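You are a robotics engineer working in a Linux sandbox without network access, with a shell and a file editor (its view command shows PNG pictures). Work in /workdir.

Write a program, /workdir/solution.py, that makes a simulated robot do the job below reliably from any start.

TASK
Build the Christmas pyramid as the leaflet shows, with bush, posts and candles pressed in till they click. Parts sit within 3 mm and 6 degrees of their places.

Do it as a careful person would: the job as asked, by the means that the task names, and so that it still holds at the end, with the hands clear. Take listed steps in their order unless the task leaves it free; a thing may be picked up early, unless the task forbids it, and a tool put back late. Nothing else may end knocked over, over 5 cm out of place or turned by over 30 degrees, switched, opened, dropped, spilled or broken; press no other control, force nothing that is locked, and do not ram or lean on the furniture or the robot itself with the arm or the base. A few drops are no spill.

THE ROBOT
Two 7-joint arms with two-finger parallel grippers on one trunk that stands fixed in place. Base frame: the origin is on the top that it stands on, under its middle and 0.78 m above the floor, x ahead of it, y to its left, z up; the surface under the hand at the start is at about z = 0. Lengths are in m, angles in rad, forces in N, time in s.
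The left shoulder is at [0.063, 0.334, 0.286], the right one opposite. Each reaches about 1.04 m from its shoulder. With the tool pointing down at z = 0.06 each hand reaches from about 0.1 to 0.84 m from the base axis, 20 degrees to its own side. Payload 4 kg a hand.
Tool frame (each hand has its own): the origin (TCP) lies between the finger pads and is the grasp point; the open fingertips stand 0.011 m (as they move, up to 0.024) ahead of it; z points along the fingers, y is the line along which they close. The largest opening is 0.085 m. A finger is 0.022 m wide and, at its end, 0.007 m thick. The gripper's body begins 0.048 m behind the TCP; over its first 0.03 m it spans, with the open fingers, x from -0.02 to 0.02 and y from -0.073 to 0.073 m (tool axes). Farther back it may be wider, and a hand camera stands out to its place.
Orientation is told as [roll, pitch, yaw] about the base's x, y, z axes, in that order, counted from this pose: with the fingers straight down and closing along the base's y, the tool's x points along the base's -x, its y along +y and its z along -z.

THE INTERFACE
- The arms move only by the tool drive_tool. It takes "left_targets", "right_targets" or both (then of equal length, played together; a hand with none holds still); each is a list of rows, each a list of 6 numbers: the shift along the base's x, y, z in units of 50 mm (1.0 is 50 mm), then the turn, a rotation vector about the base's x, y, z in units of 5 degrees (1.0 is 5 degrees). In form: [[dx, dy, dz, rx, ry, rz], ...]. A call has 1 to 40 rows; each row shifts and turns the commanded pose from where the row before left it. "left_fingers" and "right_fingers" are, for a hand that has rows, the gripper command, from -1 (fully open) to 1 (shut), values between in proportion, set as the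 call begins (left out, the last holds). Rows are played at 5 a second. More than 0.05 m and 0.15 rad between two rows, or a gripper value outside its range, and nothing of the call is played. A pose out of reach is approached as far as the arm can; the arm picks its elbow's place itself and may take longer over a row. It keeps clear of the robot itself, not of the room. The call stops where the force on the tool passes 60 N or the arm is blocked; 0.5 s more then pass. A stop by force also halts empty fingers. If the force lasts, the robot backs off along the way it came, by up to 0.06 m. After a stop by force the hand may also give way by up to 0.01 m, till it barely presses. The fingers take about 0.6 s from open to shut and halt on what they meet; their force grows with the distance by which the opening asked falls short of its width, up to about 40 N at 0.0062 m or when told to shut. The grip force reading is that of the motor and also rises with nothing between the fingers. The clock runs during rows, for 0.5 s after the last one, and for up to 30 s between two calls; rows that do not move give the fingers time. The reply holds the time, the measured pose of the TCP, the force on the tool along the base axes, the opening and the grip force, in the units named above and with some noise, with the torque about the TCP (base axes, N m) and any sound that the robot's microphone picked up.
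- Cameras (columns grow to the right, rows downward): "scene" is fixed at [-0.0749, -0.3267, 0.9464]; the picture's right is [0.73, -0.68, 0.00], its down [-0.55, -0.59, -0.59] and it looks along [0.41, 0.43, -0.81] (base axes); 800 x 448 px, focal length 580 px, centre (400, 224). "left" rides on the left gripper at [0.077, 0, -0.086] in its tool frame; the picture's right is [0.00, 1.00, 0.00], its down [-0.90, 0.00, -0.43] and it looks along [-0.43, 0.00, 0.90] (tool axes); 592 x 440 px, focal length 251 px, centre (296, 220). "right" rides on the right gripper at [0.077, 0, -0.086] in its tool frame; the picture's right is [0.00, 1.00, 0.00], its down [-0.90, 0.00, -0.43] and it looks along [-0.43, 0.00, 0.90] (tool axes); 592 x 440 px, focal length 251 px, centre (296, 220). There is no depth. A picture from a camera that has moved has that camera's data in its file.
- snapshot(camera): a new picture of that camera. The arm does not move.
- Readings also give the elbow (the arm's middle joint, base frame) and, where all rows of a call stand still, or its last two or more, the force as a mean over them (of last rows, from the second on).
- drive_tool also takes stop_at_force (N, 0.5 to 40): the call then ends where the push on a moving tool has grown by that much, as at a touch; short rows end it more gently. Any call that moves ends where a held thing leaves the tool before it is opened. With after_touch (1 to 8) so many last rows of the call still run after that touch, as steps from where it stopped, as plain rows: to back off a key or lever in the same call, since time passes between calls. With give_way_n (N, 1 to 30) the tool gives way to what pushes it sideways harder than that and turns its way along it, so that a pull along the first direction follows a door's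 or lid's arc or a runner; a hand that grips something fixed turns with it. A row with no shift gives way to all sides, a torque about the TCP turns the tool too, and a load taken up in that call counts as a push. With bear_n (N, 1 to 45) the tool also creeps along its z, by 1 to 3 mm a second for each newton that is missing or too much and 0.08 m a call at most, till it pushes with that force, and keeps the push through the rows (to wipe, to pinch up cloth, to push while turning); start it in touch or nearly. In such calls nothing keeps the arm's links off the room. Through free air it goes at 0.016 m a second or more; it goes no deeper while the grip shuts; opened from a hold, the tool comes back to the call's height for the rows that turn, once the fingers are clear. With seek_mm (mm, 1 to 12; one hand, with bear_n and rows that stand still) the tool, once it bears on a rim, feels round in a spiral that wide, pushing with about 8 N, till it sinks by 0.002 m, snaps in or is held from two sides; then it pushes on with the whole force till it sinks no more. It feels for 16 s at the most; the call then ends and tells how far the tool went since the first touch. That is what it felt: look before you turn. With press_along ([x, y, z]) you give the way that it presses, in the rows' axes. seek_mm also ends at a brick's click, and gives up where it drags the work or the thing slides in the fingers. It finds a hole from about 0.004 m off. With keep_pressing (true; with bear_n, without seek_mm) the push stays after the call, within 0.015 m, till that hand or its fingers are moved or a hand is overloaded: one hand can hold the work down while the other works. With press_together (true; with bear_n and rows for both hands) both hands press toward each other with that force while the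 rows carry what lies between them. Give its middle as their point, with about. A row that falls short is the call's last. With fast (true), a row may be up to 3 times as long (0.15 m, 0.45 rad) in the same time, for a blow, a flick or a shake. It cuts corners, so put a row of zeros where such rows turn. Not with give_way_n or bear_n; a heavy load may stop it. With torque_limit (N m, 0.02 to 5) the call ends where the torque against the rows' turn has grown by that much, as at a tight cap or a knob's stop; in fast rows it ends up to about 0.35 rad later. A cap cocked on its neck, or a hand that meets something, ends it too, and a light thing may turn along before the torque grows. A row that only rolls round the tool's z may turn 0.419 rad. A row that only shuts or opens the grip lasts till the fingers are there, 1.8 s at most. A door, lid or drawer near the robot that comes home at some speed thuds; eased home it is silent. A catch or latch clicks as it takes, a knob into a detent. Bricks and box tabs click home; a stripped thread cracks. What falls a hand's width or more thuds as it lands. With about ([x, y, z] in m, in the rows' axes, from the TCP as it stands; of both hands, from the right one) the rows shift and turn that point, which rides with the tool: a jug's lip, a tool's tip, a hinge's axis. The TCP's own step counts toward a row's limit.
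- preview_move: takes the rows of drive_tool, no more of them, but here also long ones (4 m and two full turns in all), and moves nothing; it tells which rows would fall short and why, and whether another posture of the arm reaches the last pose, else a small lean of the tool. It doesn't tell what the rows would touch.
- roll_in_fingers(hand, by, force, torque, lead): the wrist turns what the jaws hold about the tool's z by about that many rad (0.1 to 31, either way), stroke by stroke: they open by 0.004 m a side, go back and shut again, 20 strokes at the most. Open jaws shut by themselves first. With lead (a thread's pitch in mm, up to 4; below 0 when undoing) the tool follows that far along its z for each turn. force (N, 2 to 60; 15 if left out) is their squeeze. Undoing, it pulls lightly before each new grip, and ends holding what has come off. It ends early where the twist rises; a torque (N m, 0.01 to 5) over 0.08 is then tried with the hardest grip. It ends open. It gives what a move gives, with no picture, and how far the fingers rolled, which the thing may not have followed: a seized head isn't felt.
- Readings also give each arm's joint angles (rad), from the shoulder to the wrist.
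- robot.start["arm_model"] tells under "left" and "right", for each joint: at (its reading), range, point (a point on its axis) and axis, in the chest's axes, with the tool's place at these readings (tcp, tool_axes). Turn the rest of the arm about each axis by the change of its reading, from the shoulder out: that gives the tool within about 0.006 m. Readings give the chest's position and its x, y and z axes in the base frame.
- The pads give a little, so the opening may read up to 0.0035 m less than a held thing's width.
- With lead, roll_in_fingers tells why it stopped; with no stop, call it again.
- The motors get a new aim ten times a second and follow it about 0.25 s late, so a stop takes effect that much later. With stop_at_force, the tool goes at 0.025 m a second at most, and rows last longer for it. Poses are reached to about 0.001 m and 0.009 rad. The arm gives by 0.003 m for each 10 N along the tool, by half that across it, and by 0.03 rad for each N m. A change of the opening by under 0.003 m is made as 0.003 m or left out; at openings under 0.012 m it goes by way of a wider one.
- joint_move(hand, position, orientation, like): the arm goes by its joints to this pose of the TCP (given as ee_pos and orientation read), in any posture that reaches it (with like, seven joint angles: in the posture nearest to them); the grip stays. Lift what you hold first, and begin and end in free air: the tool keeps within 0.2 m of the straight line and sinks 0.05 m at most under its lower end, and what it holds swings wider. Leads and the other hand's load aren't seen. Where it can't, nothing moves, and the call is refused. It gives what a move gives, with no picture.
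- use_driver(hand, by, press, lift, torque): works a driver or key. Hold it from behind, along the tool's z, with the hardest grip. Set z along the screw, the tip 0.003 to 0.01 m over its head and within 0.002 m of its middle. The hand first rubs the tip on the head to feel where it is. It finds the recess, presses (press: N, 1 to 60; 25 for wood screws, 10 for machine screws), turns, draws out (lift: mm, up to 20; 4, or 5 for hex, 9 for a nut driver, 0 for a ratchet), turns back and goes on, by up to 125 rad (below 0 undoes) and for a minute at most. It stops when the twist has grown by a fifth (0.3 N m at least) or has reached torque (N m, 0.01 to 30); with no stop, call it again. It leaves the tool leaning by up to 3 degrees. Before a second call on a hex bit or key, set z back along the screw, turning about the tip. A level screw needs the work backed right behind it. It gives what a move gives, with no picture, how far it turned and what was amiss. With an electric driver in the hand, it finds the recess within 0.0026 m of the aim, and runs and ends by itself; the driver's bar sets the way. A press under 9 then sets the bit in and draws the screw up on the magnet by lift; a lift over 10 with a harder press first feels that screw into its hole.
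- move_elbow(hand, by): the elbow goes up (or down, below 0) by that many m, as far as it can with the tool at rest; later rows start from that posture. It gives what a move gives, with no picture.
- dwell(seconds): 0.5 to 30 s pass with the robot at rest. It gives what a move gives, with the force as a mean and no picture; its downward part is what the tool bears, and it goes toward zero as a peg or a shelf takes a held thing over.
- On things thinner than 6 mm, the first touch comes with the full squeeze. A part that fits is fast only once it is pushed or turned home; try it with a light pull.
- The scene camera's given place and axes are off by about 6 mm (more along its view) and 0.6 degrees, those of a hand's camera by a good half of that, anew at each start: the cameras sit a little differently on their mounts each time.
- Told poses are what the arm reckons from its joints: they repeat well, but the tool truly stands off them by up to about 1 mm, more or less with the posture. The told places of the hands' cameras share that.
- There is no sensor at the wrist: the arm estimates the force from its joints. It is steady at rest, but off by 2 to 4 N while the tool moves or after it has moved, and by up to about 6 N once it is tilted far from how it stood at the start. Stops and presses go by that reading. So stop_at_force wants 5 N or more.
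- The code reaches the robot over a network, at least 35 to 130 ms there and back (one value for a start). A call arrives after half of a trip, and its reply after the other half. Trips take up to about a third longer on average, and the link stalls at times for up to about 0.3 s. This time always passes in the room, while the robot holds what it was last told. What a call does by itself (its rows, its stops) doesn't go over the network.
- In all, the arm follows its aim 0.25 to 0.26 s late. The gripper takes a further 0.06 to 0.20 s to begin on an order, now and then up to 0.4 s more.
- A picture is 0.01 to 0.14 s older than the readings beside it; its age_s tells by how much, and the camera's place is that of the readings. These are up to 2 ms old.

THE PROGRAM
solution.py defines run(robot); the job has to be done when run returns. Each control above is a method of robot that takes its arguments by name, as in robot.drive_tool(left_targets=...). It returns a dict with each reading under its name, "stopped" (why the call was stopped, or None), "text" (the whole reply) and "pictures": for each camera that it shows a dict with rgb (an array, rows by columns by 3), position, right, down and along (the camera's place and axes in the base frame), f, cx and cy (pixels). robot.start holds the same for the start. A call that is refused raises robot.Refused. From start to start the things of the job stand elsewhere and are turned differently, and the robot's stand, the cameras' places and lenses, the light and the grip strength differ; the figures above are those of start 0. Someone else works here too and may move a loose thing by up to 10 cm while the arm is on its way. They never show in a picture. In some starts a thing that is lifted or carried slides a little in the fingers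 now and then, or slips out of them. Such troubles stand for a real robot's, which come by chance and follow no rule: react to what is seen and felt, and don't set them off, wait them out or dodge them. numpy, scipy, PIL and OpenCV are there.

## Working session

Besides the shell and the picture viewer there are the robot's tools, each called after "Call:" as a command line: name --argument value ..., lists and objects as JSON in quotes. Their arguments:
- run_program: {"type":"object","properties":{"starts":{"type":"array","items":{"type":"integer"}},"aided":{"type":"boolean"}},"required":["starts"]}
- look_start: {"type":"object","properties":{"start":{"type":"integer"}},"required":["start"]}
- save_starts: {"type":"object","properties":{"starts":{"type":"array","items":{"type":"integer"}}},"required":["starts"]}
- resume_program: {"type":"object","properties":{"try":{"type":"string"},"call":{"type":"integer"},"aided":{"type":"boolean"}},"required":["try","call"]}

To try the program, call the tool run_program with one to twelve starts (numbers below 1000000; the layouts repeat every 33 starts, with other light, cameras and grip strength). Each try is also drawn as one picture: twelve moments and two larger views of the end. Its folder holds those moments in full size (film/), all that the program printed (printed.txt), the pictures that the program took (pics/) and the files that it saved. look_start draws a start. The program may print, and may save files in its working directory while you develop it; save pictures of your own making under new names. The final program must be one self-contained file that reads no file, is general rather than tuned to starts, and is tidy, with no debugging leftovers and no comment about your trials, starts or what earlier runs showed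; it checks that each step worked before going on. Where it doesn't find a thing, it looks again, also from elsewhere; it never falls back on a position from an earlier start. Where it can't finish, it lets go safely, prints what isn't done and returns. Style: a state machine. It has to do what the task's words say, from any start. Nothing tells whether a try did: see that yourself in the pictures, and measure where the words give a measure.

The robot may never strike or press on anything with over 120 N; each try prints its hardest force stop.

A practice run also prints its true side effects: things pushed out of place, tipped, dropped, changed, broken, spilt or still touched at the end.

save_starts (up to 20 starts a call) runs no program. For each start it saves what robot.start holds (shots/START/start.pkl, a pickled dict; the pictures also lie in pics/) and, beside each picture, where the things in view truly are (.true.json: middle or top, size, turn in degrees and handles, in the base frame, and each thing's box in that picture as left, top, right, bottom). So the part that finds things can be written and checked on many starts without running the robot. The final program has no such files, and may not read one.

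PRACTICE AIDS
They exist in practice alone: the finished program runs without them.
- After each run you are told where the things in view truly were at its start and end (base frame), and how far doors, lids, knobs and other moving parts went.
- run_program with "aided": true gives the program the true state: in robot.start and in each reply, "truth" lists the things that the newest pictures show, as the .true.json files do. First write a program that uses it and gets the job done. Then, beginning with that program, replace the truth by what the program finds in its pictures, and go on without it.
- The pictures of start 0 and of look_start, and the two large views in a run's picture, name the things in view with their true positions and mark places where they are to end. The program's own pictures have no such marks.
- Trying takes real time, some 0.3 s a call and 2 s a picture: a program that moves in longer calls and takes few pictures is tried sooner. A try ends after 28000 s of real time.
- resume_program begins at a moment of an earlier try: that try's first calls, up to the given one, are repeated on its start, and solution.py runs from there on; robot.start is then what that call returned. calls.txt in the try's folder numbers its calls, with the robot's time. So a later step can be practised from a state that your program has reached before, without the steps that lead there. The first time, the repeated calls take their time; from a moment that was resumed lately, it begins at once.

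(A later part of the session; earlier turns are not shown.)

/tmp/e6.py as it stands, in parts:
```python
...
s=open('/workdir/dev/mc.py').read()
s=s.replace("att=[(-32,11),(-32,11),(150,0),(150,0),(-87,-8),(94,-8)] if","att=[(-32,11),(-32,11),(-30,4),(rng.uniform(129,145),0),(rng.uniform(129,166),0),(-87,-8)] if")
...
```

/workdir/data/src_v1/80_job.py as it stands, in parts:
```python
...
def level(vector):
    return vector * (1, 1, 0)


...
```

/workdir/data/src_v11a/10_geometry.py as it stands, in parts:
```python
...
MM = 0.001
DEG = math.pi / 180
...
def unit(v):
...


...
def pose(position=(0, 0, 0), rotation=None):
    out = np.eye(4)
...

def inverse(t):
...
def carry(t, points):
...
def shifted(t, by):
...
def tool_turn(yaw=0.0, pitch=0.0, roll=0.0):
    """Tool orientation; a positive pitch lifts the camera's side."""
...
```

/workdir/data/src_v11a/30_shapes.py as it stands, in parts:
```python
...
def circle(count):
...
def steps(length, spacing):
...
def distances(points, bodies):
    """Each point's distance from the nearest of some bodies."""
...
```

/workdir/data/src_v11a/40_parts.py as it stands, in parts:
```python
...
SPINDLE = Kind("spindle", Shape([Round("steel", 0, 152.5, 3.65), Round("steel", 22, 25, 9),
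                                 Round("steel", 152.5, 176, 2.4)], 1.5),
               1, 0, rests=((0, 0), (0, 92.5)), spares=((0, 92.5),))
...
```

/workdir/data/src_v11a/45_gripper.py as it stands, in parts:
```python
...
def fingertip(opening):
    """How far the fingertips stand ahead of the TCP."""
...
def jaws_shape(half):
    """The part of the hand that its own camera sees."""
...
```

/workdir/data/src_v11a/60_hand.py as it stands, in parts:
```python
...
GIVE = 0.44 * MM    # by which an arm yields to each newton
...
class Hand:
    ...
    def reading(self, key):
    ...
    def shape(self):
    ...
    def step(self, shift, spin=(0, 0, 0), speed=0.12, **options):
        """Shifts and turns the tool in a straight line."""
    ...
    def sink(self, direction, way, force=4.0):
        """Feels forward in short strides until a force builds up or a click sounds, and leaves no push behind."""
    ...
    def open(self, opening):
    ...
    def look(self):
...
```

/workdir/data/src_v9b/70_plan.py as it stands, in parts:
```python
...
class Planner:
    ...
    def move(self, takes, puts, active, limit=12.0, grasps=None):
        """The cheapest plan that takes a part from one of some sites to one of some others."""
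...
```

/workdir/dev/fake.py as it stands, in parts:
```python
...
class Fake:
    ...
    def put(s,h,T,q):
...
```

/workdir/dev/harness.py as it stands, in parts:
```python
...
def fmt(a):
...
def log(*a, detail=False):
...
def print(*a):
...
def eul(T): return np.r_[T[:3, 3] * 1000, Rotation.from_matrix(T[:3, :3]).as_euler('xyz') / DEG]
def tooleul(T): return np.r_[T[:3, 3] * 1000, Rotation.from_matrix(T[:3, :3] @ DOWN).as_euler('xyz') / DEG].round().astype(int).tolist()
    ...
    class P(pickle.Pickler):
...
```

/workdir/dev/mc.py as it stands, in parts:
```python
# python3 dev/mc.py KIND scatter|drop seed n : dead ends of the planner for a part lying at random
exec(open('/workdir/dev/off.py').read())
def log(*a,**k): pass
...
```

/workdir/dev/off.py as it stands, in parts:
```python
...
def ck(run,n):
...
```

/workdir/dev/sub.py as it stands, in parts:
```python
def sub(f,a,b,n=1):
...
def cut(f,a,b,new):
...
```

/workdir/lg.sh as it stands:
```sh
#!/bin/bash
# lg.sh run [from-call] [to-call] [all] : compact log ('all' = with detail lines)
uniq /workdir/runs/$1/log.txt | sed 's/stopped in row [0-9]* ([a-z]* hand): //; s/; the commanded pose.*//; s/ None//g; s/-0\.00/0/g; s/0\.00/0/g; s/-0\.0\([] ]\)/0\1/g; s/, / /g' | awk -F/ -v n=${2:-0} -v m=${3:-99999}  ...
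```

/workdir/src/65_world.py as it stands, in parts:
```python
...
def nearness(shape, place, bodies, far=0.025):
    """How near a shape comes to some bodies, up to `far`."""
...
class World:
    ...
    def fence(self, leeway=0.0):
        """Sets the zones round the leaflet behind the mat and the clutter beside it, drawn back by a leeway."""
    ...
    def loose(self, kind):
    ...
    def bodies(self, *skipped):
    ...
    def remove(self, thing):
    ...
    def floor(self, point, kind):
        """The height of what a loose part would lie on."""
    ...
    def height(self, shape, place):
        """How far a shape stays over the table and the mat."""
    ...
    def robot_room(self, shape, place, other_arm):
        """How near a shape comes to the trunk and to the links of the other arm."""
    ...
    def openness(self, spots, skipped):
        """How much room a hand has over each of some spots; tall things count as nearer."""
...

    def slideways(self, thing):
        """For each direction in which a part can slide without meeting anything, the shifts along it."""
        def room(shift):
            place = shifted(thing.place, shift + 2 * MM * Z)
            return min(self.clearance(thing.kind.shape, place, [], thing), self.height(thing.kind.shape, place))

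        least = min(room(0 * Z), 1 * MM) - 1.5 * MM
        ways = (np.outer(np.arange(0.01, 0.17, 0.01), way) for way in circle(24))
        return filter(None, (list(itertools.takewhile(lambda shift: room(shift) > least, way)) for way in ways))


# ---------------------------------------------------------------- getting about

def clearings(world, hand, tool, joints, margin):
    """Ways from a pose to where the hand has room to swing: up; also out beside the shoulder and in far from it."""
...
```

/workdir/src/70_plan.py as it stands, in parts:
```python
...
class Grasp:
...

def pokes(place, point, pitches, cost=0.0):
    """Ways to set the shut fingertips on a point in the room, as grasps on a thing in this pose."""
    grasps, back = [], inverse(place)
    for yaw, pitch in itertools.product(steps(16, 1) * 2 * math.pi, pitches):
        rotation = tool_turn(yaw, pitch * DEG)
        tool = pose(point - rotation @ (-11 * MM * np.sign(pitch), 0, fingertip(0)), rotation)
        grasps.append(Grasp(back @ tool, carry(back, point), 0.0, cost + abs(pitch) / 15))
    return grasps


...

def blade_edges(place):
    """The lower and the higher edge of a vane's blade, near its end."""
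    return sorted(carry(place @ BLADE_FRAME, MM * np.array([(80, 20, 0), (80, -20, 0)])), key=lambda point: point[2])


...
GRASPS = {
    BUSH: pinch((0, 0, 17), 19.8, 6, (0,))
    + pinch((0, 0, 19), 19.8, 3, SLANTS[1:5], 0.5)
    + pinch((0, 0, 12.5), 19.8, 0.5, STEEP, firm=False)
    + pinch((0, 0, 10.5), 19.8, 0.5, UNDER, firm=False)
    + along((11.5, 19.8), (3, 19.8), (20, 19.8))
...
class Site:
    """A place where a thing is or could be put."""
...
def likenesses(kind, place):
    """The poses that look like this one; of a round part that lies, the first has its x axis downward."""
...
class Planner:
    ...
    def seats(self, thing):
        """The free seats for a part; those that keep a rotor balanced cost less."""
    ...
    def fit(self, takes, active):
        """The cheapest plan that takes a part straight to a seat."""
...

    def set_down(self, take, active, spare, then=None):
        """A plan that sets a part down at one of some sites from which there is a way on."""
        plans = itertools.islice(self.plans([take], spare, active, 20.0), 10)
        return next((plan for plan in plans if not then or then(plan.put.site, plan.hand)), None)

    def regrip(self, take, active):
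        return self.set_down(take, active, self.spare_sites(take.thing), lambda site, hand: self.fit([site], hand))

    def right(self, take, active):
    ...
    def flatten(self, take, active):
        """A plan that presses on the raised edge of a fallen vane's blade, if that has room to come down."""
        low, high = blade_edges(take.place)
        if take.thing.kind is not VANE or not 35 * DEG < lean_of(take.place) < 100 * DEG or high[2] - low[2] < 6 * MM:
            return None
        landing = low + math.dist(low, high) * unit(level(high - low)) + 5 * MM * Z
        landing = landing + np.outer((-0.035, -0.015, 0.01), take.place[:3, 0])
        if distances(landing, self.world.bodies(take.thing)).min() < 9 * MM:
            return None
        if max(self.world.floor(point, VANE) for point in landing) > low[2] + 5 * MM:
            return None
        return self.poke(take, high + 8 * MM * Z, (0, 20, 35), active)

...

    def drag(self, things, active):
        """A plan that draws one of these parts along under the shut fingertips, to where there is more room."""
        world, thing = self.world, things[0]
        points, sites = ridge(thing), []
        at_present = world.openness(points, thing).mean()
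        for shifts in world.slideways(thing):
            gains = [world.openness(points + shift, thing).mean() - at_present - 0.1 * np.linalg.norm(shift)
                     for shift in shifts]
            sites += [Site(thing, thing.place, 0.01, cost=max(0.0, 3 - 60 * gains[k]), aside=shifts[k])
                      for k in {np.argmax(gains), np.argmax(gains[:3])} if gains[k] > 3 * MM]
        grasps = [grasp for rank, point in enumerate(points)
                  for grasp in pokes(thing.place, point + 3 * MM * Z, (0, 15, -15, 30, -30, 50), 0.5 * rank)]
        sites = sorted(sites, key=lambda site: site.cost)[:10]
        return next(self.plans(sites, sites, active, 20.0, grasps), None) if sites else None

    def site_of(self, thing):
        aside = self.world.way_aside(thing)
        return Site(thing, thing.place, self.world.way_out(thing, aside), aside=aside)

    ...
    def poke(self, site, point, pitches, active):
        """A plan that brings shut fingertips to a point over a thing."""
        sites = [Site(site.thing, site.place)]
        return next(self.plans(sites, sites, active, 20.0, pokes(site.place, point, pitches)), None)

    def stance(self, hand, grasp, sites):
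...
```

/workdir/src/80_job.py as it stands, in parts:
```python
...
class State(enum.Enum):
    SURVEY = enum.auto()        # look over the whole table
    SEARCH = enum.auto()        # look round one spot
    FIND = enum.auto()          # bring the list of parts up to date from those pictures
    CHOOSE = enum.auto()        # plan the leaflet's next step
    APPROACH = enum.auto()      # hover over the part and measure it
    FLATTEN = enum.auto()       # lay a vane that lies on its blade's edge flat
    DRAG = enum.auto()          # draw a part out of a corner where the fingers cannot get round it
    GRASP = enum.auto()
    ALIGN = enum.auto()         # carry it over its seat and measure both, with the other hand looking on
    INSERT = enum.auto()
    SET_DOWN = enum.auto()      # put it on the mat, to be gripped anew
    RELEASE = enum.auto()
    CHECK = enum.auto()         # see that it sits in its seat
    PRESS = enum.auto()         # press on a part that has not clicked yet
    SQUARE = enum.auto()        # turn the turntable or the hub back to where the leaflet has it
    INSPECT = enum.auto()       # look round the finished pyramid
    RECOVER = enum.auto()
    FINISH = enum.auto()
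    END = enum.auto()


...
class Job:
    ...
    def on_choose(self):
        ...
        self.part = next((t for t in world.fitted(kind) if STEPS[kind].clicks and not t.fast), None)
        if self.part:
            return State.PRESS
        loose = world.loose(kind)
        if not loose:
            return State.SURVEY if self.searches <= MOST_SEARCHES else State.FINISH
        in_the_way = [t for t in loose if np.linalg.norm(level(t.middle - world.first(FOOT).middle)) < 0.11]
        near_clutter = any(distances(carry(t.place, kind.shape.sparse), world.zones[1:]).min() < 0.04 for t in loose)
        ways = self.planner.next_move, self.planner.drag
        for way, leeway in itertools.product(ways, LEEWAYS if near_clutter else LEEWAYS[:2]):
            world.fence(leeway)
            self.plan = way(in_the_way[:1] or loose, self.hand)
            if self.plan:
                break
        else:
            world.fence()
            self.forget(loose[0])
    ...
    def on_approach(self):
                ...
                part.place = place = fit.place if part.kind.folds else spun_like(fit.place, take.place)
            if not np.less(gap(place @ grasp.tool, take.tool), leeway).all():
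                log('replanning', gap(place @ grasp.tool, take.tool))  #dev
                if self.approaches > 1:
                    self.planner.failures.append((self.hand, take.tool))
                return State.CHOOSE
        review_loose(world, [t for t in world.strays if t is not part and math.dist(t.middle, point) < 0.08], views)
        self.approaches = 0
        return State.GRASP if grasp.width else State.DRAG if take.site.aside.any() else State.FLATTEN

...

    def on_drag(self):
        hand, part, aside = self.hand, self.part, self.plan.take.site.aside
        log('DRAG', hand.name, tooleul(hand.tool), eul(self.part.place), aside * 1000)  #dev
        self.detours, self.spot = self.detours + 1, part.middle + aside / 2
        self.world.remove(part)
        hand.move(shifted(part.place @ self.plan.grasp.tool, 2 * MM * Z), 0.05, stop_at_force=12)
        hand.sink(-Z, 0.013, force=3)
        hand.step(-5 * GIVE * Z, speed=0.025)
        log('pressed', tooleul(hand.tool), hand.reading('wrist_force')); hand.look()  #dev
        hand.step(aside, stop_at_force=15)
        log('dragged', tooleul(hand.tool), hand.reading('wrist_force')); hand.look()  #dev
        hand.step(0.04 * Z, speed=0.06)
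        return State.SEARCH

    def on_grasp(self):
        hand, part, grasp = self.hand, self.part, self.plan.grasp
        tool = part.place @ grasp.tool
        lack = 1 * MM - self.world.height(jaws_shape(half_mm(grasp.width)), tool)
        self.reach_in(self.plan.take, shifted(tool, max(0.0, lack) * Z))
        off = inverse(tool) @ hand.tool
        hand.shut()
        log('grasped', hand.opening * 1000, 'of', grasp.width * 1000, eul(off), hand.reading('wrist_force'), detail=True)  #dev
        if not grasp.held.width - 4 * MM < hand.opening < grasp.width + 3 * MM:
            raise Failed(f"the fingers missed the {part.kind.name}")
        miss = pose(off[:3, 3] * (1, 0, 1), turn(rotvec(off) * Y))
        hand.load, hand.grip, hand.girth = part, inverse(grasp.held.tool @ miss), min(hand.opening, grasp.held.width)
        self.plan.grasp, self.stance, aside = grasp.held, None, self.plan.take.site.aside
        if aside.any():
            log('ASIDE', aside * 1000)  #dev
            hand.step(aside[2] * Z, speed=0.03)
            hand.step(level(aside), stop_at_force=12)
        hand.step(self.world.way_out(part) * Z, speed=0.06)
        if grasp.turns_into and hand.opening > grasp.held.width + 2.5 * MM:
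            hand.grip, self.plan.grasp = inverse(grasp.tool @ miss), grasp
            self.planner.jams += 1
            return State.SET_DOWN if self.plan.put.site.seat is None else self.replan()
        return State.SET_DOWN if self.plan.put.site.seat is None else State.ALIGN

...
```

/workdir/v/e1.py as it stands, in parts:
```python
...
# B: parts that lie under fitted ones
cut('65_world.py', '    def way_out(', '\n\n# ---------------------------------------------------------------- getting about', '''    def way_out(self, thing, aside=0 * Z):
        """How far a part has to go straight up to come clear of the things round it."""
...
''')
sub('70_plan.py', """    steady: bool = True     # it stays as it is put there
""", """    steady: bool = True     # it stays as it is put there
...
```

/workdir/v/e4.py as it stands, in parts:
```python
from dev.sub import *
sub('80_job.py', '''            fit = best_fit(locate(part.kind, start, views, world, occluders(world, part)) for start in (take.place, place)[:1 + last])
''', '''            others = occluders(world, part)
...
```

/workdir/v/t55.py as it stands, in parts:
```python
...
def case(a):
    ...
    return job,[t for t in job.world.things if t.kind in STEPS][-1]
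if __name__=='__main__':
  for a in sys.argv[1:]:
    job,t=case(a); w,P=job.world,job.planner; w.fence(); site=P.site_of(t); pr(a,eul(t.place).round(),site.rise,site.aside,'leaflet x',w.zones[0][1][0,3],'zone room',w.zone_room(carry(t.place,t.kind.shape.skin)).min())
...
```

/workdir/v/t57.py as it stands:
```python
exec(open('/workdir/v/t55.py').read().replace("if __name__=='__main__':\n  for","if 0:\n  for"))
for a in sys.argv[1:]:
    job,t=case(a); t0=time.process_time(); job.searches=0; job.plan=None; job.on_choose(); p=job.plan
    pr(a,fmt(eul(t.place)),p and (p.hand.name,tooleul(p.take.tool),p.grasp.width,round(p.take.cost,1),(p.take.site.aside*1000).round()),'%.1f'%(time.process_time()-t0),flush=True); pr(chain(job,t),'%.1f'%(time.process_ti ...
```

```bash
cd /workdir; cat > v/t58.py <<'E'
exec(open('/workdir/dev/off.py').read())
job,st=ck('038_start314',176); w,P=job.world,job.planner; w.fence(); t=w.loose(SPINDLE)[0]; s=P.site_of(t); print(eul(t.place),s.rise,s.aside)
print(bool(P.fit([s],job.hand)), bool(P.fit([replace(s,drop=.005)],job.hand)))
p=P.fit([replace(s,drop=.005)],job.hand); print(tooleul(p.grasp.tool),tooleul(p.take.tool),tooleul(p.put.tool))
for g in GRASPS[SPINDLE]:
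    if g.firm:
        hs=[w.height(jaws_shape(4),pl@g.tool) for pl in likenesses(SPINDLE,t.place) if (pl@g.tool)[2,2]<-.35]
        print(tooleul(g.tool),np.round(max(hs,default=-1)*1000,1),[bool(P.stance(h,g,[s])) for h in job.hands],[bool(P.stance(h,g,P.seats(t))) for h in job.hands])
E
OMP_NUM_THREADS=1 python3 v/t58.py 2>&1 | grep -v cost
```

```text
[318.48  96.98  19.3  -99.58 -74.8  121.75] 0.025 [0. 0. 0.]
False True
[-23, 0, 87, 0, -62, 0] [239, 58, 41, -17, 29, -166] [372, -60, 119, 0, -62, -120]
[0, 0, 129, 0, 0, 0] -1000 [False, False] [True, True]
[2, 0, 129, 0, 12, 0] -1000 [False, False] [True, True]
[-2, 0, 129, 0, -12, 0] -1000 [False, False] [True, True]
[4, 0, 128, 0, 25, 0] -9.2 [False, False] [True, True]
[-4, 0, 128, 0, -25, 0] -9.2 [False, False] [True, True]
[6, 0, 127, 0, 40, 0] -7.2 [False, False] [True, True]
[-6, 0, 127, 0, -40, 0] -7.2 [False, False] [True, True]
[8, 0, 125, 0, 55, 0] -6.8 [False, False] [True, True]
[-8, 0, 125, 0, -55, 0] -6.8 [False, False] [True, True]
[19, 0, 92, 0, 48, 0] 0.4 [False, False] [True, True]
[-19, 0, 92, 0, -48, 0] 0.4 [False, False] [True, True]
[21, 0, 90, 0, 55, 0] 1.5 [False, False] [True, True]
[-21, 0, 90, 0, -55, 0] 1.5 [False, False] [True, True]
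[23, 0, 87, 0, 62, 0] 2.7 [False, False] [True, True]
[-23, 0, 87, 0, -62, 0] 2.7 [False, False] [True, True]
```

```bash
cd /workdir; python3 - <<'E'
import sys; sys.path.insert(0,'dev')
from sub import *
cut('70_plan.py','    def set_down(self','    def regrip(','''    def set_down(self, take, active, spare, then=None):
        """A plan that sets a part down at one of some sites, other than its own, from which there is a way on."""
        marks = np.array([0 * Z, take.thing.kind.shape.middle])
        spare = [site for site in spare if abs(carry(site.place, marks) - carry(take.place, marks)).max() > 0.012]
        plans = itertools.islice(self.plans([take], spare, active, 20.0), 10)
        return next((plan for plan in plans if not then or then(replace(plan.put.site, drop=0.0), plan.hand)), None)

''')
E
./build.sh dev; export OMP_NUM_THREADS=1; (timeout 550 python3 v/t57.py 037_start314:134 037_start320:811 037_start322:911 2>&1 | cut -c1-220) & timeout 550 python3 dev/dryall.py 034_start212 034_start213 034_start216 034_start221 2>&1 | cut -c1-150; wait
```

```text
2992 solution.py
== 034_start212 87
2 PLAN turntable left seat 0 cost 4.31 1.79 grasp (9 15 32 0 58 60) take (435 -208 41 0 58 120) 30 put (351 105 89 0 58 -120) 30
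24 no side view the right hand has no clear way
the pyramid is built
sim 791 cpu 42 calls 447
== 034_start213 78
49 no side view the left hand has no clear way
49 no side view the left hand has no clear way
49 UNWATCHED 0.80
78 PLAN vane left seat None cost 0.26 0.63 grasp (1 -8 32 39 -33 -24) take (221 362 34 1 -30 146) 29 put (505 277 44 0 -29 -158) 29
the pyramid is built
sim 829 cpu 39 calls 468
== 034_start216 85
84 PLAN turntable right seat None cost 0.27 0.69 grasp (0 0 35 0 0 90) take (522 -424 42 -8 -2 -104) 30 put (284 104 44 0 0 -52) 30
90 no side view the left hand has no clear way
91 no side view the left hand has no clear way
91 UNWATCHED 0.80
101 no side view the right hand has no clear way
111 no side view the right hand has no clear way
111 no side view the right hand has no clear way
122 detour 0.02 (420 -200 380 0 0 180)
123 detour 0.02 (360 -480 380 0 0 180)
123 detour 0.02 (420 -200 380 0 0 -106)
123 detour 0.02 (360 -480 380 0 0 -106)
123 detour 0.02 (420 -200 380 0 0 106)
123 detour 0.02 (360 -480 380 0 0 106)
124 detour 0.01 (420 -200 380 0 0 180)
124 detour 0.01 (360 -480 380 0 0 180)
124 detour 0.01 (420 -200 380 0 0 -106)
124 detour 0.01 (360 -480 380 0 0 -106)
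124 detour 0.01 (420 -200 380 0 0 106)
125 detour 0.01 (360 -480 380 0 0 106)
125 skipped view the right hand has no clear way
the pyramid is built
sim 814 cpu 45 calls 465
== 034_start221 81
127 PLAN turntable left seat 0 cost 4.29 1.78 grasp (9 15 32 0 58 60) take (434 -208 41 0 58 120) 30 put (351 106 89 0 58 -120) 30
145 no side view the right hand has no clear way
the pyramid is built
sim 755 cpu 40 calls 443
037_start314:134 [508.3 -119.9 18.4 -94.7 78.4 -2.1] ('right', [497, 15, 47, 0, 50, 124], 0.0, np.float64(3.7), array([-50.,   0.,   0.])) 86.3
['drag', 'move', 'fit'] 174.7
037_start320:811 [491.6 81.5 28.0 133.5 -0.5 98.2] ('left', [493, 84, 60, 0, -30, 79], 0.0, np.float64(4.4), array([ -34., -126.,    0.])) 49.5
['drag', 'move', 'tip', 'fit'] 103.0
037_start322:911 [502.9 15.3 28.5 133.2 -0.5 165.2] ('left', [482, 33, 50, 0, 0, 101], 0.0, np.float64(1.5), array([  0., 160.,   0.])) 11.8
['drag', 'move', 'tip', 'fit'] 27.1
```

Call:
resume_program --try "037_start320" --call 811

```text
start 320: the program ran to its end; ended at 2589 s after 340 calls; force stops 0; side effects: none; picture: runs/039_start320/film.png
truly, at the start (base frame, m): pyramid foot middle [0.36, 0.12, 0.025], turned -90.0 degrees; steel spindle middle [0.47, -0.13, 0.097], turned -90.0 degrees; white turntable middle [0.442, -0.223, 0.023], turned -90.0 degrees; turned spruce middle [0.38, -0.022, 0.038], turned 170.0 degrees; turned spruce middle [0.402, -0.084, 0.038], turned -90.0 degrees; turned spruce middle [0.247, -0.119, 0.038], turned -178.0 degrees; cross beam middle [0.162, 0.149, 0.015], turned -96.0 degrees; red hub middle [0.419, 0.279, 0.027], turned 15.0 degrees; wooden vane middle [0.19, 0.565, 0.007], turned 112.0 degrees; wooden vane middle [0.253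, 0.416, 0.022], turned -90.0 degrees; wooden vane middle [0.253, 0.35, 0.022], turned -90.0 degrees; wooden vane middle [0.346, 0.543, 0.007], turned 73.0 degrees; wooden vane middle [0.413, 0.416, 0.022], turned -90.0 degrees; wooden vane middle [0.413, 0.35, 0.022], turned -90.0 degrees; brass bush middle [0.325, 0.302, 0.021], turned 103.0 degrees; turned post middle [0.47, -0.01, 0.083], turned -90.0 degrees
truly, at the end (base frame, m): pyramid foot middle [0.361, 0.121, 0.025], turned -90.0 degrees; white turntable middle [0.36, 0.121, 0.071], turned 31.0 degrees; turned spruce middle [0.379, 0.09, 0.092], turned 81.0 degrees; turned spruce middle [0.325, 0.12, 0.092], turned 151.0 degrees; cross beam middle [0.361, 0.12, 0.167], turned -90.0 degrees; red hub middle [0.361, 0.12, 0.202], turned -88.0 degrees; wooden vane middle [0.324, 0.178, 0.202], turned 32.0 degrees; wooden vane middle [0.428, 0.123, 0.202], turned -88.0 degrees; wooden vane middle [0.329, 0.06, 0.2], turned 152.0 degrees; wooden vane middle [0.397, 0.063, 0.201], turned -148.0 degrees; wooden vane middle [0.293, 0.117, 0.2], turned 92.0 degrees; wooden vane middle [0.471, 0.067, 0.029], turned -139.0 degrees; turned post middle [0.361, 0.189, 0.103], turned -57.0 degrees; turned post middle [0.361, 0.053, 0.103], turned -96.0 degrees; pyramid candle middle [0.43, 0.175, 0.066], turned -79.0 degrees; pyramid candle middle [0.299, 0.167, 0.069], turned 2.0 degrees
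not done: vane
cpu 1894 real 5017
```

```bash
cd /workdir; ./lg.sh 039_start320 0 9999 all | grep -E "PLAN|DRAG|pressed|dragged|found vane \(|FAILED|FITTED|  !|grasped|said" | cut -c1-190 | head -40
```

```text
811/0 found vane (0.75 0.32) ((492 82 28 134 -1 98))
811/0 PLAN vane left seat cost 4.58 4.58 grasp (3 25 -21 -137 7 34) take (493 84 60 0 -30 79) 0 put (493 84 60 0 -30 79) 0
815/1455 ~said approach: the vane is not where it was
815/1455 FAILED APPROACH the vane is not where it was
829/1486 found vane (0.77 0.31) ((506 56 32 155 -15 153))
829/1486 PLAN vane left seat cost 3.21 3.21 grasp (14 19 -23 -173 13 -110) take (504 66 64 0 15 -101) 0 put (504 66 64 0 15 -101) 0
836/1532 DRAG left (503 65 117 2 15 -101) [505.2 56.2 31.2 154.0 -15.8 152.7] [-41.4 -154.5 0.0]
841/1539 pressed (503 65 56 0 16 -102) [1.30 0.60 2.60]
843/1546 dragged (462 -90 57 0 16 -102) [-0.70 1.00 1.00]
856/1569 found vane (0.80 0.42) ((504 53 32 150 -15 152))
856/1569 PLAN vane left seat cost 3.00 3.00 grasp (37 21 -9 -171 -17 47) take (483 79 59 0 -15 101) 0 put (483 79 59 0 -15 101) 0
859/1602 ~said approach: the left hand has no clear way
859/1602 FAILED APPROACH the left hand has no clear way
859/1602 PLAN vane left seat cost 2.32 2.32 grasp (13 21 -22 177 -17 70) take (504 61 68 0 -15 79) 0 put (504 61 68 0 -15 79) 0
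864/1637 DRAG left (502 60 118 -1 -16 78) [504.2 52.0 30.9 149.6 -15.2 152.2] [-41.4 -154.5 0.0]
869/1644 pressed (504 60 51 2 -17 78) [-0.80 1.20 0.80]
871/1651 dragged (462 -95 50 2 -17 78) [0.30 1.40 1.40]
883/1677 found vane (0.79 0.41) ((503 48 32 153 -14 146))
883/1677 PLAN vane right seat cost 2.47 2.47 grasp (37 19 -10 -170 -14 41) take (484 76 58 0 -15 101) 0 put (484 76 58 0 -15 101) 0
889/1725 ~said approach: the right hand has no clear way
889/1725 FAILED APPROACH the right hand has no clear way
889/1725 PLAN vane right seat cost 2.21 2.21 grasp (13 20 -23 179 -14 64) take (503 58 68 0 -15 79) 0 put (503 58 68 0 -15 79) 0
894/1760 PLAN vane right seat cost 2.90 2.90 grasp (14 20 -23 -178 16 -117) take (502 59 63 0 15 -101) 0 put (502 59 63 0 15 -101) 0
901/1806 DRAG right (502 59 116 2 13 -101) [503.5 48.6 32.3 153.7 -14.2 145.5] [-41.4 -154.5 0.0]
906/1813 pressed (503 59 57 0 14 -101) [1.40 2.30 0.10]
908/1821 dragged (462 -96 57 0 14 -101) [-0.20 2.10 -0.10]
922/1851 found vane (0.80 0.72) ((503 46 32 152 -14 145))
922/1851 PLAN vane right seat cost 2.35 2.35 grasp (14 21 -23 -180 16 -118) take (502 56 64 0 15 -101) 0 put (502 56 64 0 15 -101) 0
927/1886 DRAG right (501 57 117 2 14 -101) [502.9 46.3 32.8 152.5 -13.7 144.4] [-41.4 -154.5 0.0]
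932/1893 pressed (502 56 52 0 14 -101) [-0.50 2.60 -0.60]
934/1901 dragged (461 -98 52 1 14 -101) [-0.20 1.50 0.30]
948/1931 found vane (0.80 0.74) ((503 43 33 155 -14 141))
948/1931 PLAN vane right seat cost 2.76 2.76 grasp (11 15 -24 -159 -19 10) take (501 49 63 0 0 124) 0 put (501 49 63 0 0 124) 0
956/1979 DRAG right (501 49 113 0 0 123) [502.8 42.5 33.6 155.5 -13.7 140.5] [-41.4 -154.5 0.0]
961/1986 pressed (501 49 58 0 0 124) [-0.7 0.1 3.8]
963/1993 dragged (460 -106 56 0 0 124) [0.9 3.8 0.0]
976/2016 found vane (0.80 0.41) ((502 40 33 152 -14 142))
976/2016 PLAN vane right seat cost 2.31 2.31 grasp (11 16 -23 -169 29 -94) take (501 46 63 0 0 -124) 0 put (501 46 63 0 0 -124) 0
982/2053 DRAG right (501 46 113 1 -1 -124) [502.6 40.1 32.3 153.0 -13.1 142.3] [-41.4 -154.5 0.0]
987/2060 pressed (501 46 58 0 -1 -123) [0.9 -0.5 5.2]
```

```bash
cd /workdir; ./lg.sh 039_start320 829 872 all | grep -vE "flip|seat\?|foot |-- |cost|turntable|hub" | cut -c1-170 | head -40; ./lg.sh 039_start320 987 9999 all | grep -E "DRAG|found vane \(|FAILED|FITTED|  !|grasped" | cut -c1-150 | tail -14; python3 v/t40.py 039_start320 2>&1 | tail -1; ls runs/039_start320/pics | head -30 | tr '\n' ' '; cat v/t40.py
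```

```text
829/1486 found vane (0.77 0.31) ((506 56 32 155 -15 153))
834/1530 ~close 0.83 305.36 latest 0.83 305.33 moved [1.33 0.51 -2.96 -1.16 -1.69 -0.65] 
836/1532 ~close 0.79 565.90 latest 0.84 268.35 moved [0.33 -0.59 0.78 -0.97 0.36 0.10] 
836/1532 DRAG left (503 65 117 2 15 -101) [505.2 56.2 31.2 154.0 -15.8 152.7] [-41.4 -154.5 0.0]
838/1536 ~    sink 4.50 lag 0.30 [0.30 -0.20 -0.20]
839/1537 ~    sink 9.00 lag 2.90 [-0.2 0.0 3.8]
841/1539 pressed (503 65 56 0 16 -102) [1.30 0.60 2.60]
843/1546 dragged (462 -90 57 0 16 -102) [-0.70 1.00 1.00]
856/1569 found vane (0.80 0.42) ((504 53 32 150 -15 152))
859/1602 ~close 0.83 283.65 latest 0.83 283.65 moved [-0.9 2.0 -3.6 1.1 -1.3 -0.8] 
859/1602 ~said approach: the left hand has no clear way
859/1602 FAILED APPROACH the left hand has no clear way
862/1635 ~close 0.84 305.80 latest 0.84 305.80 moved [0.46 -1.17 -0.68 -0.69 -0.61 0.19] 
864/1637 ~close 0.82 522.93 latest 0.81 218.69 moved [0.3 -2.8 3.9 -1.3 1.7 0.9] 
864/1637 DRAG left (502 60 118 -1 -16 78) [504.2 52.0 30.9 149.6 -15.2 152.2] [-41.4 -154.5 0.0]
866/1641 ~    sink 4.50 lag 0.50 [-0.40 -1.30 -0.20]
867/1642 ~    sink 9.00 lag 0.30 [-0.80 -1.20 -0.60]
868/1643 ~    sink 13.00 lag 0.10 [-0.20 -0.80 -1.40]
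869/1644 pressed (504 60 51 2 -17 78) [-0.80 1.20 0.80]
871/1651 dragged (462 -95 50 2 -17 78) [0.30 1.40 1.40]
1001/2093 found vane (0.80 0.76) ((502 38 33 152 -13 142))
1006/2129 DRAG right (501 44 114 1 -1 -124) [502.5 37.5 32.7 153.0 -12.9 142.1] [-41.4 -154.5 0.0]
1025/2169 found vane (0.79 0.34) ((502 36 33 152 -13 142))
1030/2205 DRAG right (501 42 114 0 -1 -123) [502.4 35.8 32.6 152.9 -12.8 141.6] [-41.4 -154.5 0.0]
1049/2245 found vane (0.80 0.72) ((502 36 32 152 -13 142))
1054/2281 DRAG right (501 42 113 1 -1 -124) [502.7 35.7 33.5 152.9 -12.3 142.0] [-41.4 -154.5 0.0]
1075/2323 found vane (0.80 0.60) ((502 34 33 152 -13 141))
1080/2359 DRAG right (502 40 113 0 -1 -124) [502.7 34.2 33.0 152.9 -12.6 141.3] [-41.4 -154.5 0.0]
1100/2399 found vane (0.75 0.53) ((502 32 32 153 -13 139))
1105/2435 DRAG right (501 39 113 1 -1 -124) [502.3 32.0 33.1 153.5 -12.1 139.2] [-41.4 -154.5 0.0]
1124/2475 found vane (0.78 0.49) ((502 30 32 153 -13 139))
1129/2511 DRAG right (501 37 113 1 -2 -124) [502.1 30.0 32.2 153.8 -12.3 138.6] [-80.0 -138.6 0.0]
1150/2553 found vane (0.85 0.80) ((345 99 35 -80 -9 116))
ValueError: need at least one array to concatenate
1002_right.json 1002_right.png 1005_right.json 1005_right.png 1008_right.json 1008_right.png 1011_right.json 1011_right.png 1015_right.json 1015_right.png 1019_right.json 1019_right.png 1025_right.json 1025_right.png 1027_right.json 1027_right.png 1031_right.json 1031_right.png 1033_right.json 1033_right.png 1036_right.json 1036_right.png 1039_right.json 1039_right.png 1044_right.json 1044_right.png 1046_right.json 1046_right.png 1052_right.json 1052_right.png import sys; sys.path.insert(0,"/workdir")
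from dev.off import *
run=sys.argv[1]; names=pic_names(run); ims=[]
for c in map(int,sys.argv[2:]):
    k=min(names,key=lambda n:abs(n-c)); im=pic(run,names[k])['rgb']; im=cv2.resize(im,(592,440)); cv2.putText(im,f'{k} {names[k]}',(5,20),0,.7,(255,255,0),2); ims.append(im)
mont(ims,2)
```

```bash
cd /workdir; ls runs/039_start320/pics/*.png | sed 's/.*\///' | sort -n | head -36 | tr '\n' ' '; grep -n snapshot runs/039_start320/calls.txt | sed -n 1,3p; grep snapshot runs/039_start320/calls.txt | awk '$1>811' | head -30 | awk '{printf "%s ",$1}'; echo; ./lg.sh 039_start320 900 1151 all | grep -E "sink|pressed|dragged" | cut -c1-110 | sed -n 1,44p
```

```text
868_left.png 873_left.png 877_left.png 881_left.png 885_left.png 887_left.png 893_left.png 895_left.png 901_left.png 903_left.png 906_left.png 908_left.png 912_left.png 915_left.png 918_left.png 922_left.png 924_left.png 930_left.png 932_left.png 935_left.png 937_left.png 940_left.png 943_left.png 950_right.png 953_right.png 955_right.png 960_right.png 962_right.png 968_right.png 971_right.png 976_right.png 978_right.png 981_right.png 984_right.png 987_right.png 989_right.png 3:3 18.3 s snapshot
5:5 20.8 s snapshot
7:7 23.5 s snapshot
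815 819 823 827 829 834 836 842 844 847 849 853 856 859 862 864 870 872 875 877 880 883 889 892 894 899 901 907 909 914 
903/1811 ~    sink 4.50 lag 0.60 [0.70 1.90 -1.10]
904/1811 ~    sink 9.00 lag 2.30 [0.50 1.70 1.50]
906/1813 pressed (503 59 57 0 14 -101) [1.40 2.30 0.10]
908/1821 dragged (462 -96 57 0 14 -101) [-0.20 2.10 -0.10]
929/1890 ~    sink 4.50 lag 0.60 [0.10 0.40 0.80]
930/1891 ~    sink 9.00 lag 0.60 [-0.40 1.00 0.30]
931/1892 ~    sink 13.00 lag 0.30 [-0.20 1.40 0.30]
932/1893 pressed (502 56 52 0 14 -101) [-0.50 2.60 -0.60]
934/1901 dragged (461 -98 52 1 14 -101) [-0.20 1.50 0.30]
958/1983 ~    sink 4.50 lag 0.40 [0 0.10 -1.40]
959/1984 ~    sink 9.00 lag 2.00 [-0.50 -0.90 1.30]
961/1986 pressed (501 49 58 0 0 124) [-0.7 0.1 3.8]
963/1993 dragged (460 -106 56 0 0 124) [0.9 3.8 0.0]
984/2057 ~    sink 4.50 lag 0.30 [0.50 0.50 0]
985/2058 ~    sink 9.00 lag 3.20 [0.4 -0.1 4.5]
987/2060 pressed (501 46 58 0 -1 -123) [0.9 -0.5 5.2]
989/2067 dragged (460 -109 56 0 -1 -123) [1.90 2.80 1.70]
1008/2133 ~    sink 4.50 lag 0.20 [0.10 -0.60 -0.10]
1009/2134 ~    sink 9.00 lag 2.80 [-0.10 -1.30 2.30]
1011/2136 pressed (502 43 58 0 0 -123) [0.2 0.0 5.2]
1013/2143 dragged (460 -111 56 0 0 -123) [0.70 1.70 -2.10]
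1032/2209 ~    sink 4.50 lag -0.10 [-1.40 0.90 0.90]
1033/2210 ~    sink 9.00 lag 2.40 [-2.1 -0.5 3.5]
1035/2212 pressed (502 41 58 0 0 -124) [-2.0 1.6 3.9]
1037/2219 dragged (460 -113 56 0 0 -124) [0.0 3.0 0.9]
1056/2285 ~    sink 4.50 lag -0.90 [0.70 0.10 -0.10]
1057/2286 ~    sink 9.00 lag 0.50 [-0.2 -0.1 3.3]
1058/2287 ~    sink 13.00 lag 4.40 [-0.8 -1.7 8.4]
1060/2289 pressed (502 41 58 0 -1 -123) [0.9 0.8 5.7]
1062/2296 dragged (460 -113 55 0 0 -123) [1.10 1.70 -0.20]
1082/2363 ~    sink 4.50 lag -0.20 [-0.50 0.10 0.40]
1083/2364 ~    sink 9.00 lag 1.00 [-0.4 -0.9 3.7]
1084/2365 ~    sink 13.00 lag 4.80 [-2.0 -2.2 9.2]
1086/2367 pressed (502 40 57 0 -1 -123) [1.1 -0.4 6.9]
1088/2374 dragged (460 -114 55 0 -1 -123) [2.2 3.5 -1.6]
1107/2439 ~    sink 4.50 lag -0.20 [0.10 -0.30 -0.80]
1108/2440 ~    sink 9.00 lag 2.40 [-1.40 0 2.10]
1110/2442 pressed (501 38 58 1 -1 -123) [-0.70 -1.00 2.10]
1112/2449 dragged (459 -117 56 1 -1 -123) [1.20 0.80 0.40]
1131/2515 ~    sink 4.50 lag -0.20 [-0.60 -0.60 0.60]
1132/2516 ~    sink 9.00 lag 1.90 [-0.5 -1.4 3.6]
1134/2518 pressed (501 36 57 0 -1 -123) [-1.0 0.0 4.3]
1136/2525 dragged (421 -103 55 0 -1 -123) [1.70 1.80 0]
```

```bash
cd /workdir; python3 - <<'E'
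import cv2,numpy as np,glob
n=sorted(glob.glob('runs/039_start320/pics/*.png'),key=lambda s:int(s.split('/')[-1].split('_')[0]))
pick=[n[i] for i in (6,7,8,9,16,17)]
ims=[]
for p in pick:
    im=cv2.imread(p)[60:400,96:496]; cv2.putText(im,p.split('/')[-1],(5,20),0,.6,(0,255,255),2); ims.append(im)
cv2.imwrite('v/a.jpg',np.vstack([np.hstack(ims[:3]),np.hstack(ims[3:])]))
E
```

```text
(no output)
```

View /workdir/v/a.jpg

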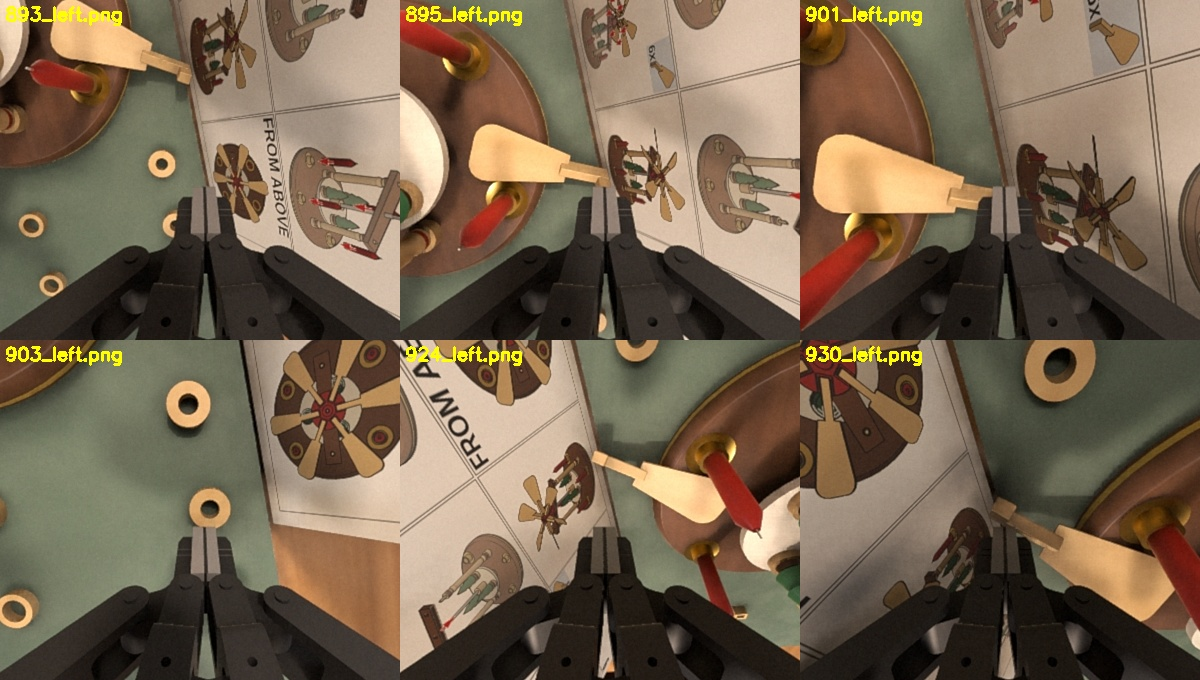

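```bash
cd /workdir; python3 - <<'E'
import sys; sys.path.insert(0,'dev')
from sub import *
cut('65_world.py','    def slideways(self','\n\n# ---------------------------------------------------------------- getting about','''    def slideways(self, thing):
        """For each direction in which a part can slide without meeting anything, the shifts along it."""
        shape, obstacles = thing.kind.shape, [self.mat, *self.zones, *self.bodies(thing)]

        def room(shift):
            place = shifted(thing.place, shift + 2 * MM * Z)
            return min(distances(carry(place, shape.skin), obstacles).min(), self.robot_room(shape, place, []))

        least = min(room(0 * Z), 0.0) - 1 * MM
        ways = (np.outer(np.arange(0.01, 0.17, 0.01), way) for way in circle(24))
        return filter(None, (list(itertools.takewhile(lambda shift: room(shift) > least, way)) for way in ways))
''')
cut('70_plan.py','def pokes(place','def blade_edges','''def pokes(place, point, pitches):
    """Ways to set the shut fingertips on a point in the room, as grasps on a thing in this pose."""
    grasps, back = [], inverse(place)
    for yaw, pitch in itertools.product(steps(16, 1) * 2 * math.pi, pitches):
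        rotation = tool_turn(yaw, pitch * DEG)
        tool = pose(point - rotation @ (-11 * MM * np.sign(pitch), 0, fingertip(0)), rotation)
        grasps.append(Grasp(back @ tool, carry(back, point), 0.0, abs(pitch) / 15))
    return grasps


''')
cut('70_plan.py','    def drag(self','    def site_of(self','''    def shoves(self, thing):
        """Shifts that bring a part toward more room, each with its merit and a point for the fingertips to start at:
        behind the part, or on top of one that rolls."""
        world, skin = self.world, carry(thing.place, thing.kind.shape.skin)
        spots = carry(thing.place, np.unique([g.point.round(2) for g in GRASPS[thing.kind] if g.width < 0.03], axis=0))
        heights = [skin[np.linalg.norm(level(skin - spot), axis=1) < 0.01, 2].max(initial=0) for spot in spots]
        at_present = world.openness(spots, thing).mean()
        for shifts in world.slideways(thing):
            gains = [world.openness(spots + shift, thing).mean() - at_present for shift in shifts]
            way = unit(shifts[0])
            for k, (spot, top) in itertools.product({np.argmax(gains[:n]) for n in (4, 8, 16)}, zip(spots, heights)):
                low = max(top - 9 * MM, world.floor(spot, thing.kind) + 2.5 * MM)
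                lane = skin[(skin[:, 2] > low + 2 * MM) & (abs(np.cross(skin - spot, way)[:, 2]) < 13 * MM)]
                merit = min(gains[k], 0.03) - 0.3 * abs(np.cross(spot - skin.mean(0), way)[2])
                if gains[k] > 4 * MM and len(lane):
                    behind = spot + (((lane - spot) @ way).min() - 16 * MM) * way
                    yield merit, shifts[k] + 7 * MM * way, level(behind) + low * Z
                    if not thing.kind.folds and abs(way @ thing.place[:3, 2]) < 0.5 and k < 4:
                        yield merit, shifts[k], level(spot) + (top + 3 * MM) * Z

    def shove(self, things, active):
        """A plan that pushes one of these parts out of a corner with shut fingertips, in a way not yet tried."""
        tried = [carry(tool, fingertip(0) * Z) for _, tool in self.failures]
        choices = sorted(((merit - 0.02 * sum(math.dist(point, other) < 0.02 for other in tried), thing, shift, point)
                          for thing in things for merit, shift, point in self.shoves(thing)), key=lambda c: -c[0])
        obstacles = self.world.zones + self.world.bodies(*things)
        plans = (self.poke(Site(thing, thing.place, 0.01, aside=shift), point, (0, 15, -15, 30, -30, 50), active)
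                 for _, thing, shift, point in choices
                 if distances(np.linspace(point, point + shift, 20) + 4 * MM * Z, obstacles).min() > 7 * MM)
        return next(filter(None, itertools.islice(plans, 30)), None)

''')
sub('70_plan.py','''        sites = [Site(site.thing, site.place)]
        return next(self.plans(sites, sites, active, 20.0, pokes(site.place, point, pitches)), None)''','''        return next(self.plans([site], [site], active, 20.0, pokes(site.place, point, pitches)), None)''')
sub('70_plan.py','return self.poke(take, high + 8','return self.poke(Site(take.thing, take.place), high + 8')
sub('80_job.py','DRAG = enum.auto()          # draw a part out','SHOVE = enum.auto()         # push a part out')
sub('80_job.py','self.planner.drag','self.planner.shove')
sub('80_job.py','State.DRAG','State.SHOVE')
cut('80_job.py','    def on_drag(self','    def on_grasp(self','''    def on_shove(self):
        hand, part, aside = self.hand, self.part, self.plan.take.site.aside
        tool = part.place @ self.plan.grasp.tool
        log('SHOVE', hand.name, tooleul(tool), eul(self.part.place), aside * 1000)  #dev
        self.detours, self.spot = self.detours + 1, part.middle + aside / 2
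        self.planner.failures.append((hand, tool))
        self.world.remove(part)
        hand.move(tool, 0.05, stop_at_force=12)
        if not part.kind.folds and nearness(hand.shape, shifted(tool, -6 * MM * Z), [part.body]) < 0:
            hand.sink(-Z, 0.009, force=3)
            hand.step(-5 * GIVE * Z, speed=0.025)
        hand.look()  #dev
        hand.step(aside, stop_at_force=10)
        log('shoved', tooleul(hand.tool), hand.reading('wrist_force')); hand.look()  #dev
        hand.step(0.04 * Z, speed=0.06)
        return State.SEARCH

''')
E
./build.sh dev; export OMP_NUM_THREADS=1; sed -i 's/; pr(chain(job,t).*//' v/t57.py; ls runs/039_start320/ck | sort -n | head -4 | tr '\n' ' '; (timeout 400 python3 v/t57.py 037_start314:134 037_start322:911 2>&1 | cut -c1-220) & timeout 400 python3 v/t57.py 037_start320:811 039_start320:829 2>&1 | cut -c1-220; wait
```

```text
3002 solution.py
index.txt 811.pkl 815.pkl 829.pkl 037_start314:134 [508.3 -119.9 18.4 -94.7 78.4 -2.1] ('right', [499, -31, 48, 0, 50, 124], 0.0, np.float64(2.9), array([-30.,   0.,   0.])) 28.7
037_start322:911 [502.9 15.3 28.5 133.2 -0.5 165.2] ('right', [488, 3, 38, 0, 50, 124], 0.0, np.float64(2.0), array([-83., 145.,   0.])) 5.5
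037_start320:811 [491.6 81.5 28.0 133.5 -0.5 98.2] None 16.7
039_start320:829 [505.8 56.1 32.0 155.0 -15.4 152.7] None 46.9
```

```bash
cd /workdir; cat > v/t59.py <<'E'
exec(open('/workdir/v/t55.py').read().replace("if __name__=='__main__':\n  for","if 0:\n  for"))
for a in sys.argv[1:]:
    job,t=case(a); w,P=job.world,job.planner; w.fence(.008); pr(a,fmt(eul(t.place)))
    pr([(round(math.degrees(math.atan2(s[0][1],s[0][0]))),len(s)) for s in w.slideways(t)])
    obs=w.zones+w.bodies(t); n=0
    for m,sh,pt in sorted(P.shoves(t),key=lambda c:-c[0]):
        d=distances(np.linspace(pt,pt+sh,20)+.004*Z,obs).min()
        if d>.004 and n<14:
            n+=1; p=P.poke(Site(t,t.place,.01,aside=sh),pt,(0,15,-15,30,-30,50),job.hand); pr('%.3f'%m,(sh*1000).round(),(pt*1000).round(),round(d*1000),p and tooleul(p.take.tool))
    pr([(round(math.degrees(math.atan2(sh[1],sh[0]))),round(1000*distances(pt[None]+.004*Z,obs).min())) for m,sh,pt in sorted(P.shoves(t),key=lambda c:-c[0])][:40])
E
export OMP_NUM_THREADS=1; (timeout 400 python3 v/t59.py 037_start320:811 > v/o1.txt 2>&1) & timeout 400 python3 v/t59.py 039_start320:829 > v/o2.txt 2>&1; wait; cat v/o1.txt v/o2.txt | cut -c1-420
```

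```text
037_start320:811 [491.6 81.5 28.0 133.5 -0.5 98.2]
[(75, 1), (90, 16), (105, 16), (120, 6), (135, 4), (150, 3), (165, 3), (180, 3), (-165, 3), (-150, 3), (-135, 4), (-120, 5), (-105, 9), (-90, 15), (-75, 1)]
0.025 [-43. 161.   0.] [497.  60.  22.] 12 None
0.019 [-25. -94.   0.] [498. 105.  22.] 9 None
0.019 [-23. -84.   0.] [498. 105.  22.] 13 None
0.010 [-12. -45.   0.] [498. 105.  22.] 13 None
0.008 [-29. -49.   0.] [504. 104.  22.] 11 None
0.005 [-24. -41.   0.] [504. 104.  22.] 11 None
0.005 [ -0. -47.   0.] [500. 200.  13.] 11 None
0.005 [-23.  84.   0.] [497.  60.  22.] 12 None
0.005 [ -0. -47.   0.] [503. 200.  13.] 8 None
0.004 [  0. 107.   0.] [505.  61.  16.] 6 None
0.004 [ -0. -47.   0.] [505. 200.  16.] 8 None
0.004 [ -0. -47.   0.] [492. 104.  22.] 12 None
0.004 [  0. 107.   0.] [492.  60.  22.] 11 None
[(105, -1), (105, 1), (105, -3), (105, 17), (-105, -6), (-105, -6), (-105, 13), (-105, 13), (-105, -12), (-105, -12), (-105, -13), (-105, -13), (-120, -16), (-105, -6), (105, -1), (105, 1), (-105, 13), (105, -3), (-120, -16), (-120, -16), (-120, 11), (-105, -12), (-105, -13), (-120, -14), (-120, -16), (-120, 11), (-90, 11), (90, 11), (105, 17), (90, 8), (-90, 8), (90, 8), (-90, 8), (-120, -14), (-90, 12), (90, 21)]
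039_start320:829 [505.8 56.1 32.0 155.0 -15.4 152.7]
[(90, 4), (105, 4), (120, 2), (135, 1), (150, 1), (165, 1), (180, 1), (-165, 1), (-150, 1), (-135, 1), (-120, 1), (-105, 1), (-90, 1)]
0.005 [ -9. -15.   0.] [486. 109.  23.] 12 None
0.005 [-12. -12.   0.] [491. 103.  23.] 12 None
0.005 [ -4. -16.   0.] [480. 116.  23.] 12 None
0.004 [-15.  -8.   0.] [494.  97.  23.] 14 None
0.004 [ -0. -17.   0.] [471. 125.  23.] 7 None
0.002 [-15.  -8.   0.] [509.  87.  22.] 7 None
0.001 [-12. -12.   0.] [503.  89.  22.] 12 None
0.001 [ -9. -15.   0.] [498.  91.  22.] 14 None
0.001 [ -4. -16.   0.] [496. 104.  22.] 12 None
0.000 [ -0. -17.   0.] [488. 111.  22.] 11 None
-0.002 [-12. -12.   0.] [510.  83.  22.] 7 None
-0.002 [ -9. -15.   0.] [506.  86.  22.] 10 None
-0.002 [ -4. -16.   0.] [502.  90.  22.] 13 None
-0.002 [ -0. -17.   0.] [497.  95.  22.] 14 None
[(-120, 12), (-135, 13), (-105, 12), (-150, 14), (-90, 8), (-150, 7), (-135, 12), (-120, 14), (-105, 12), (-90, 11), (-150, 1), (-135, 7), (-120, 10), (-105, 13), (-90, 14), (-90, 12), (-150, -5), (-105, 7), (-135, -2), (-120, 3)]
```

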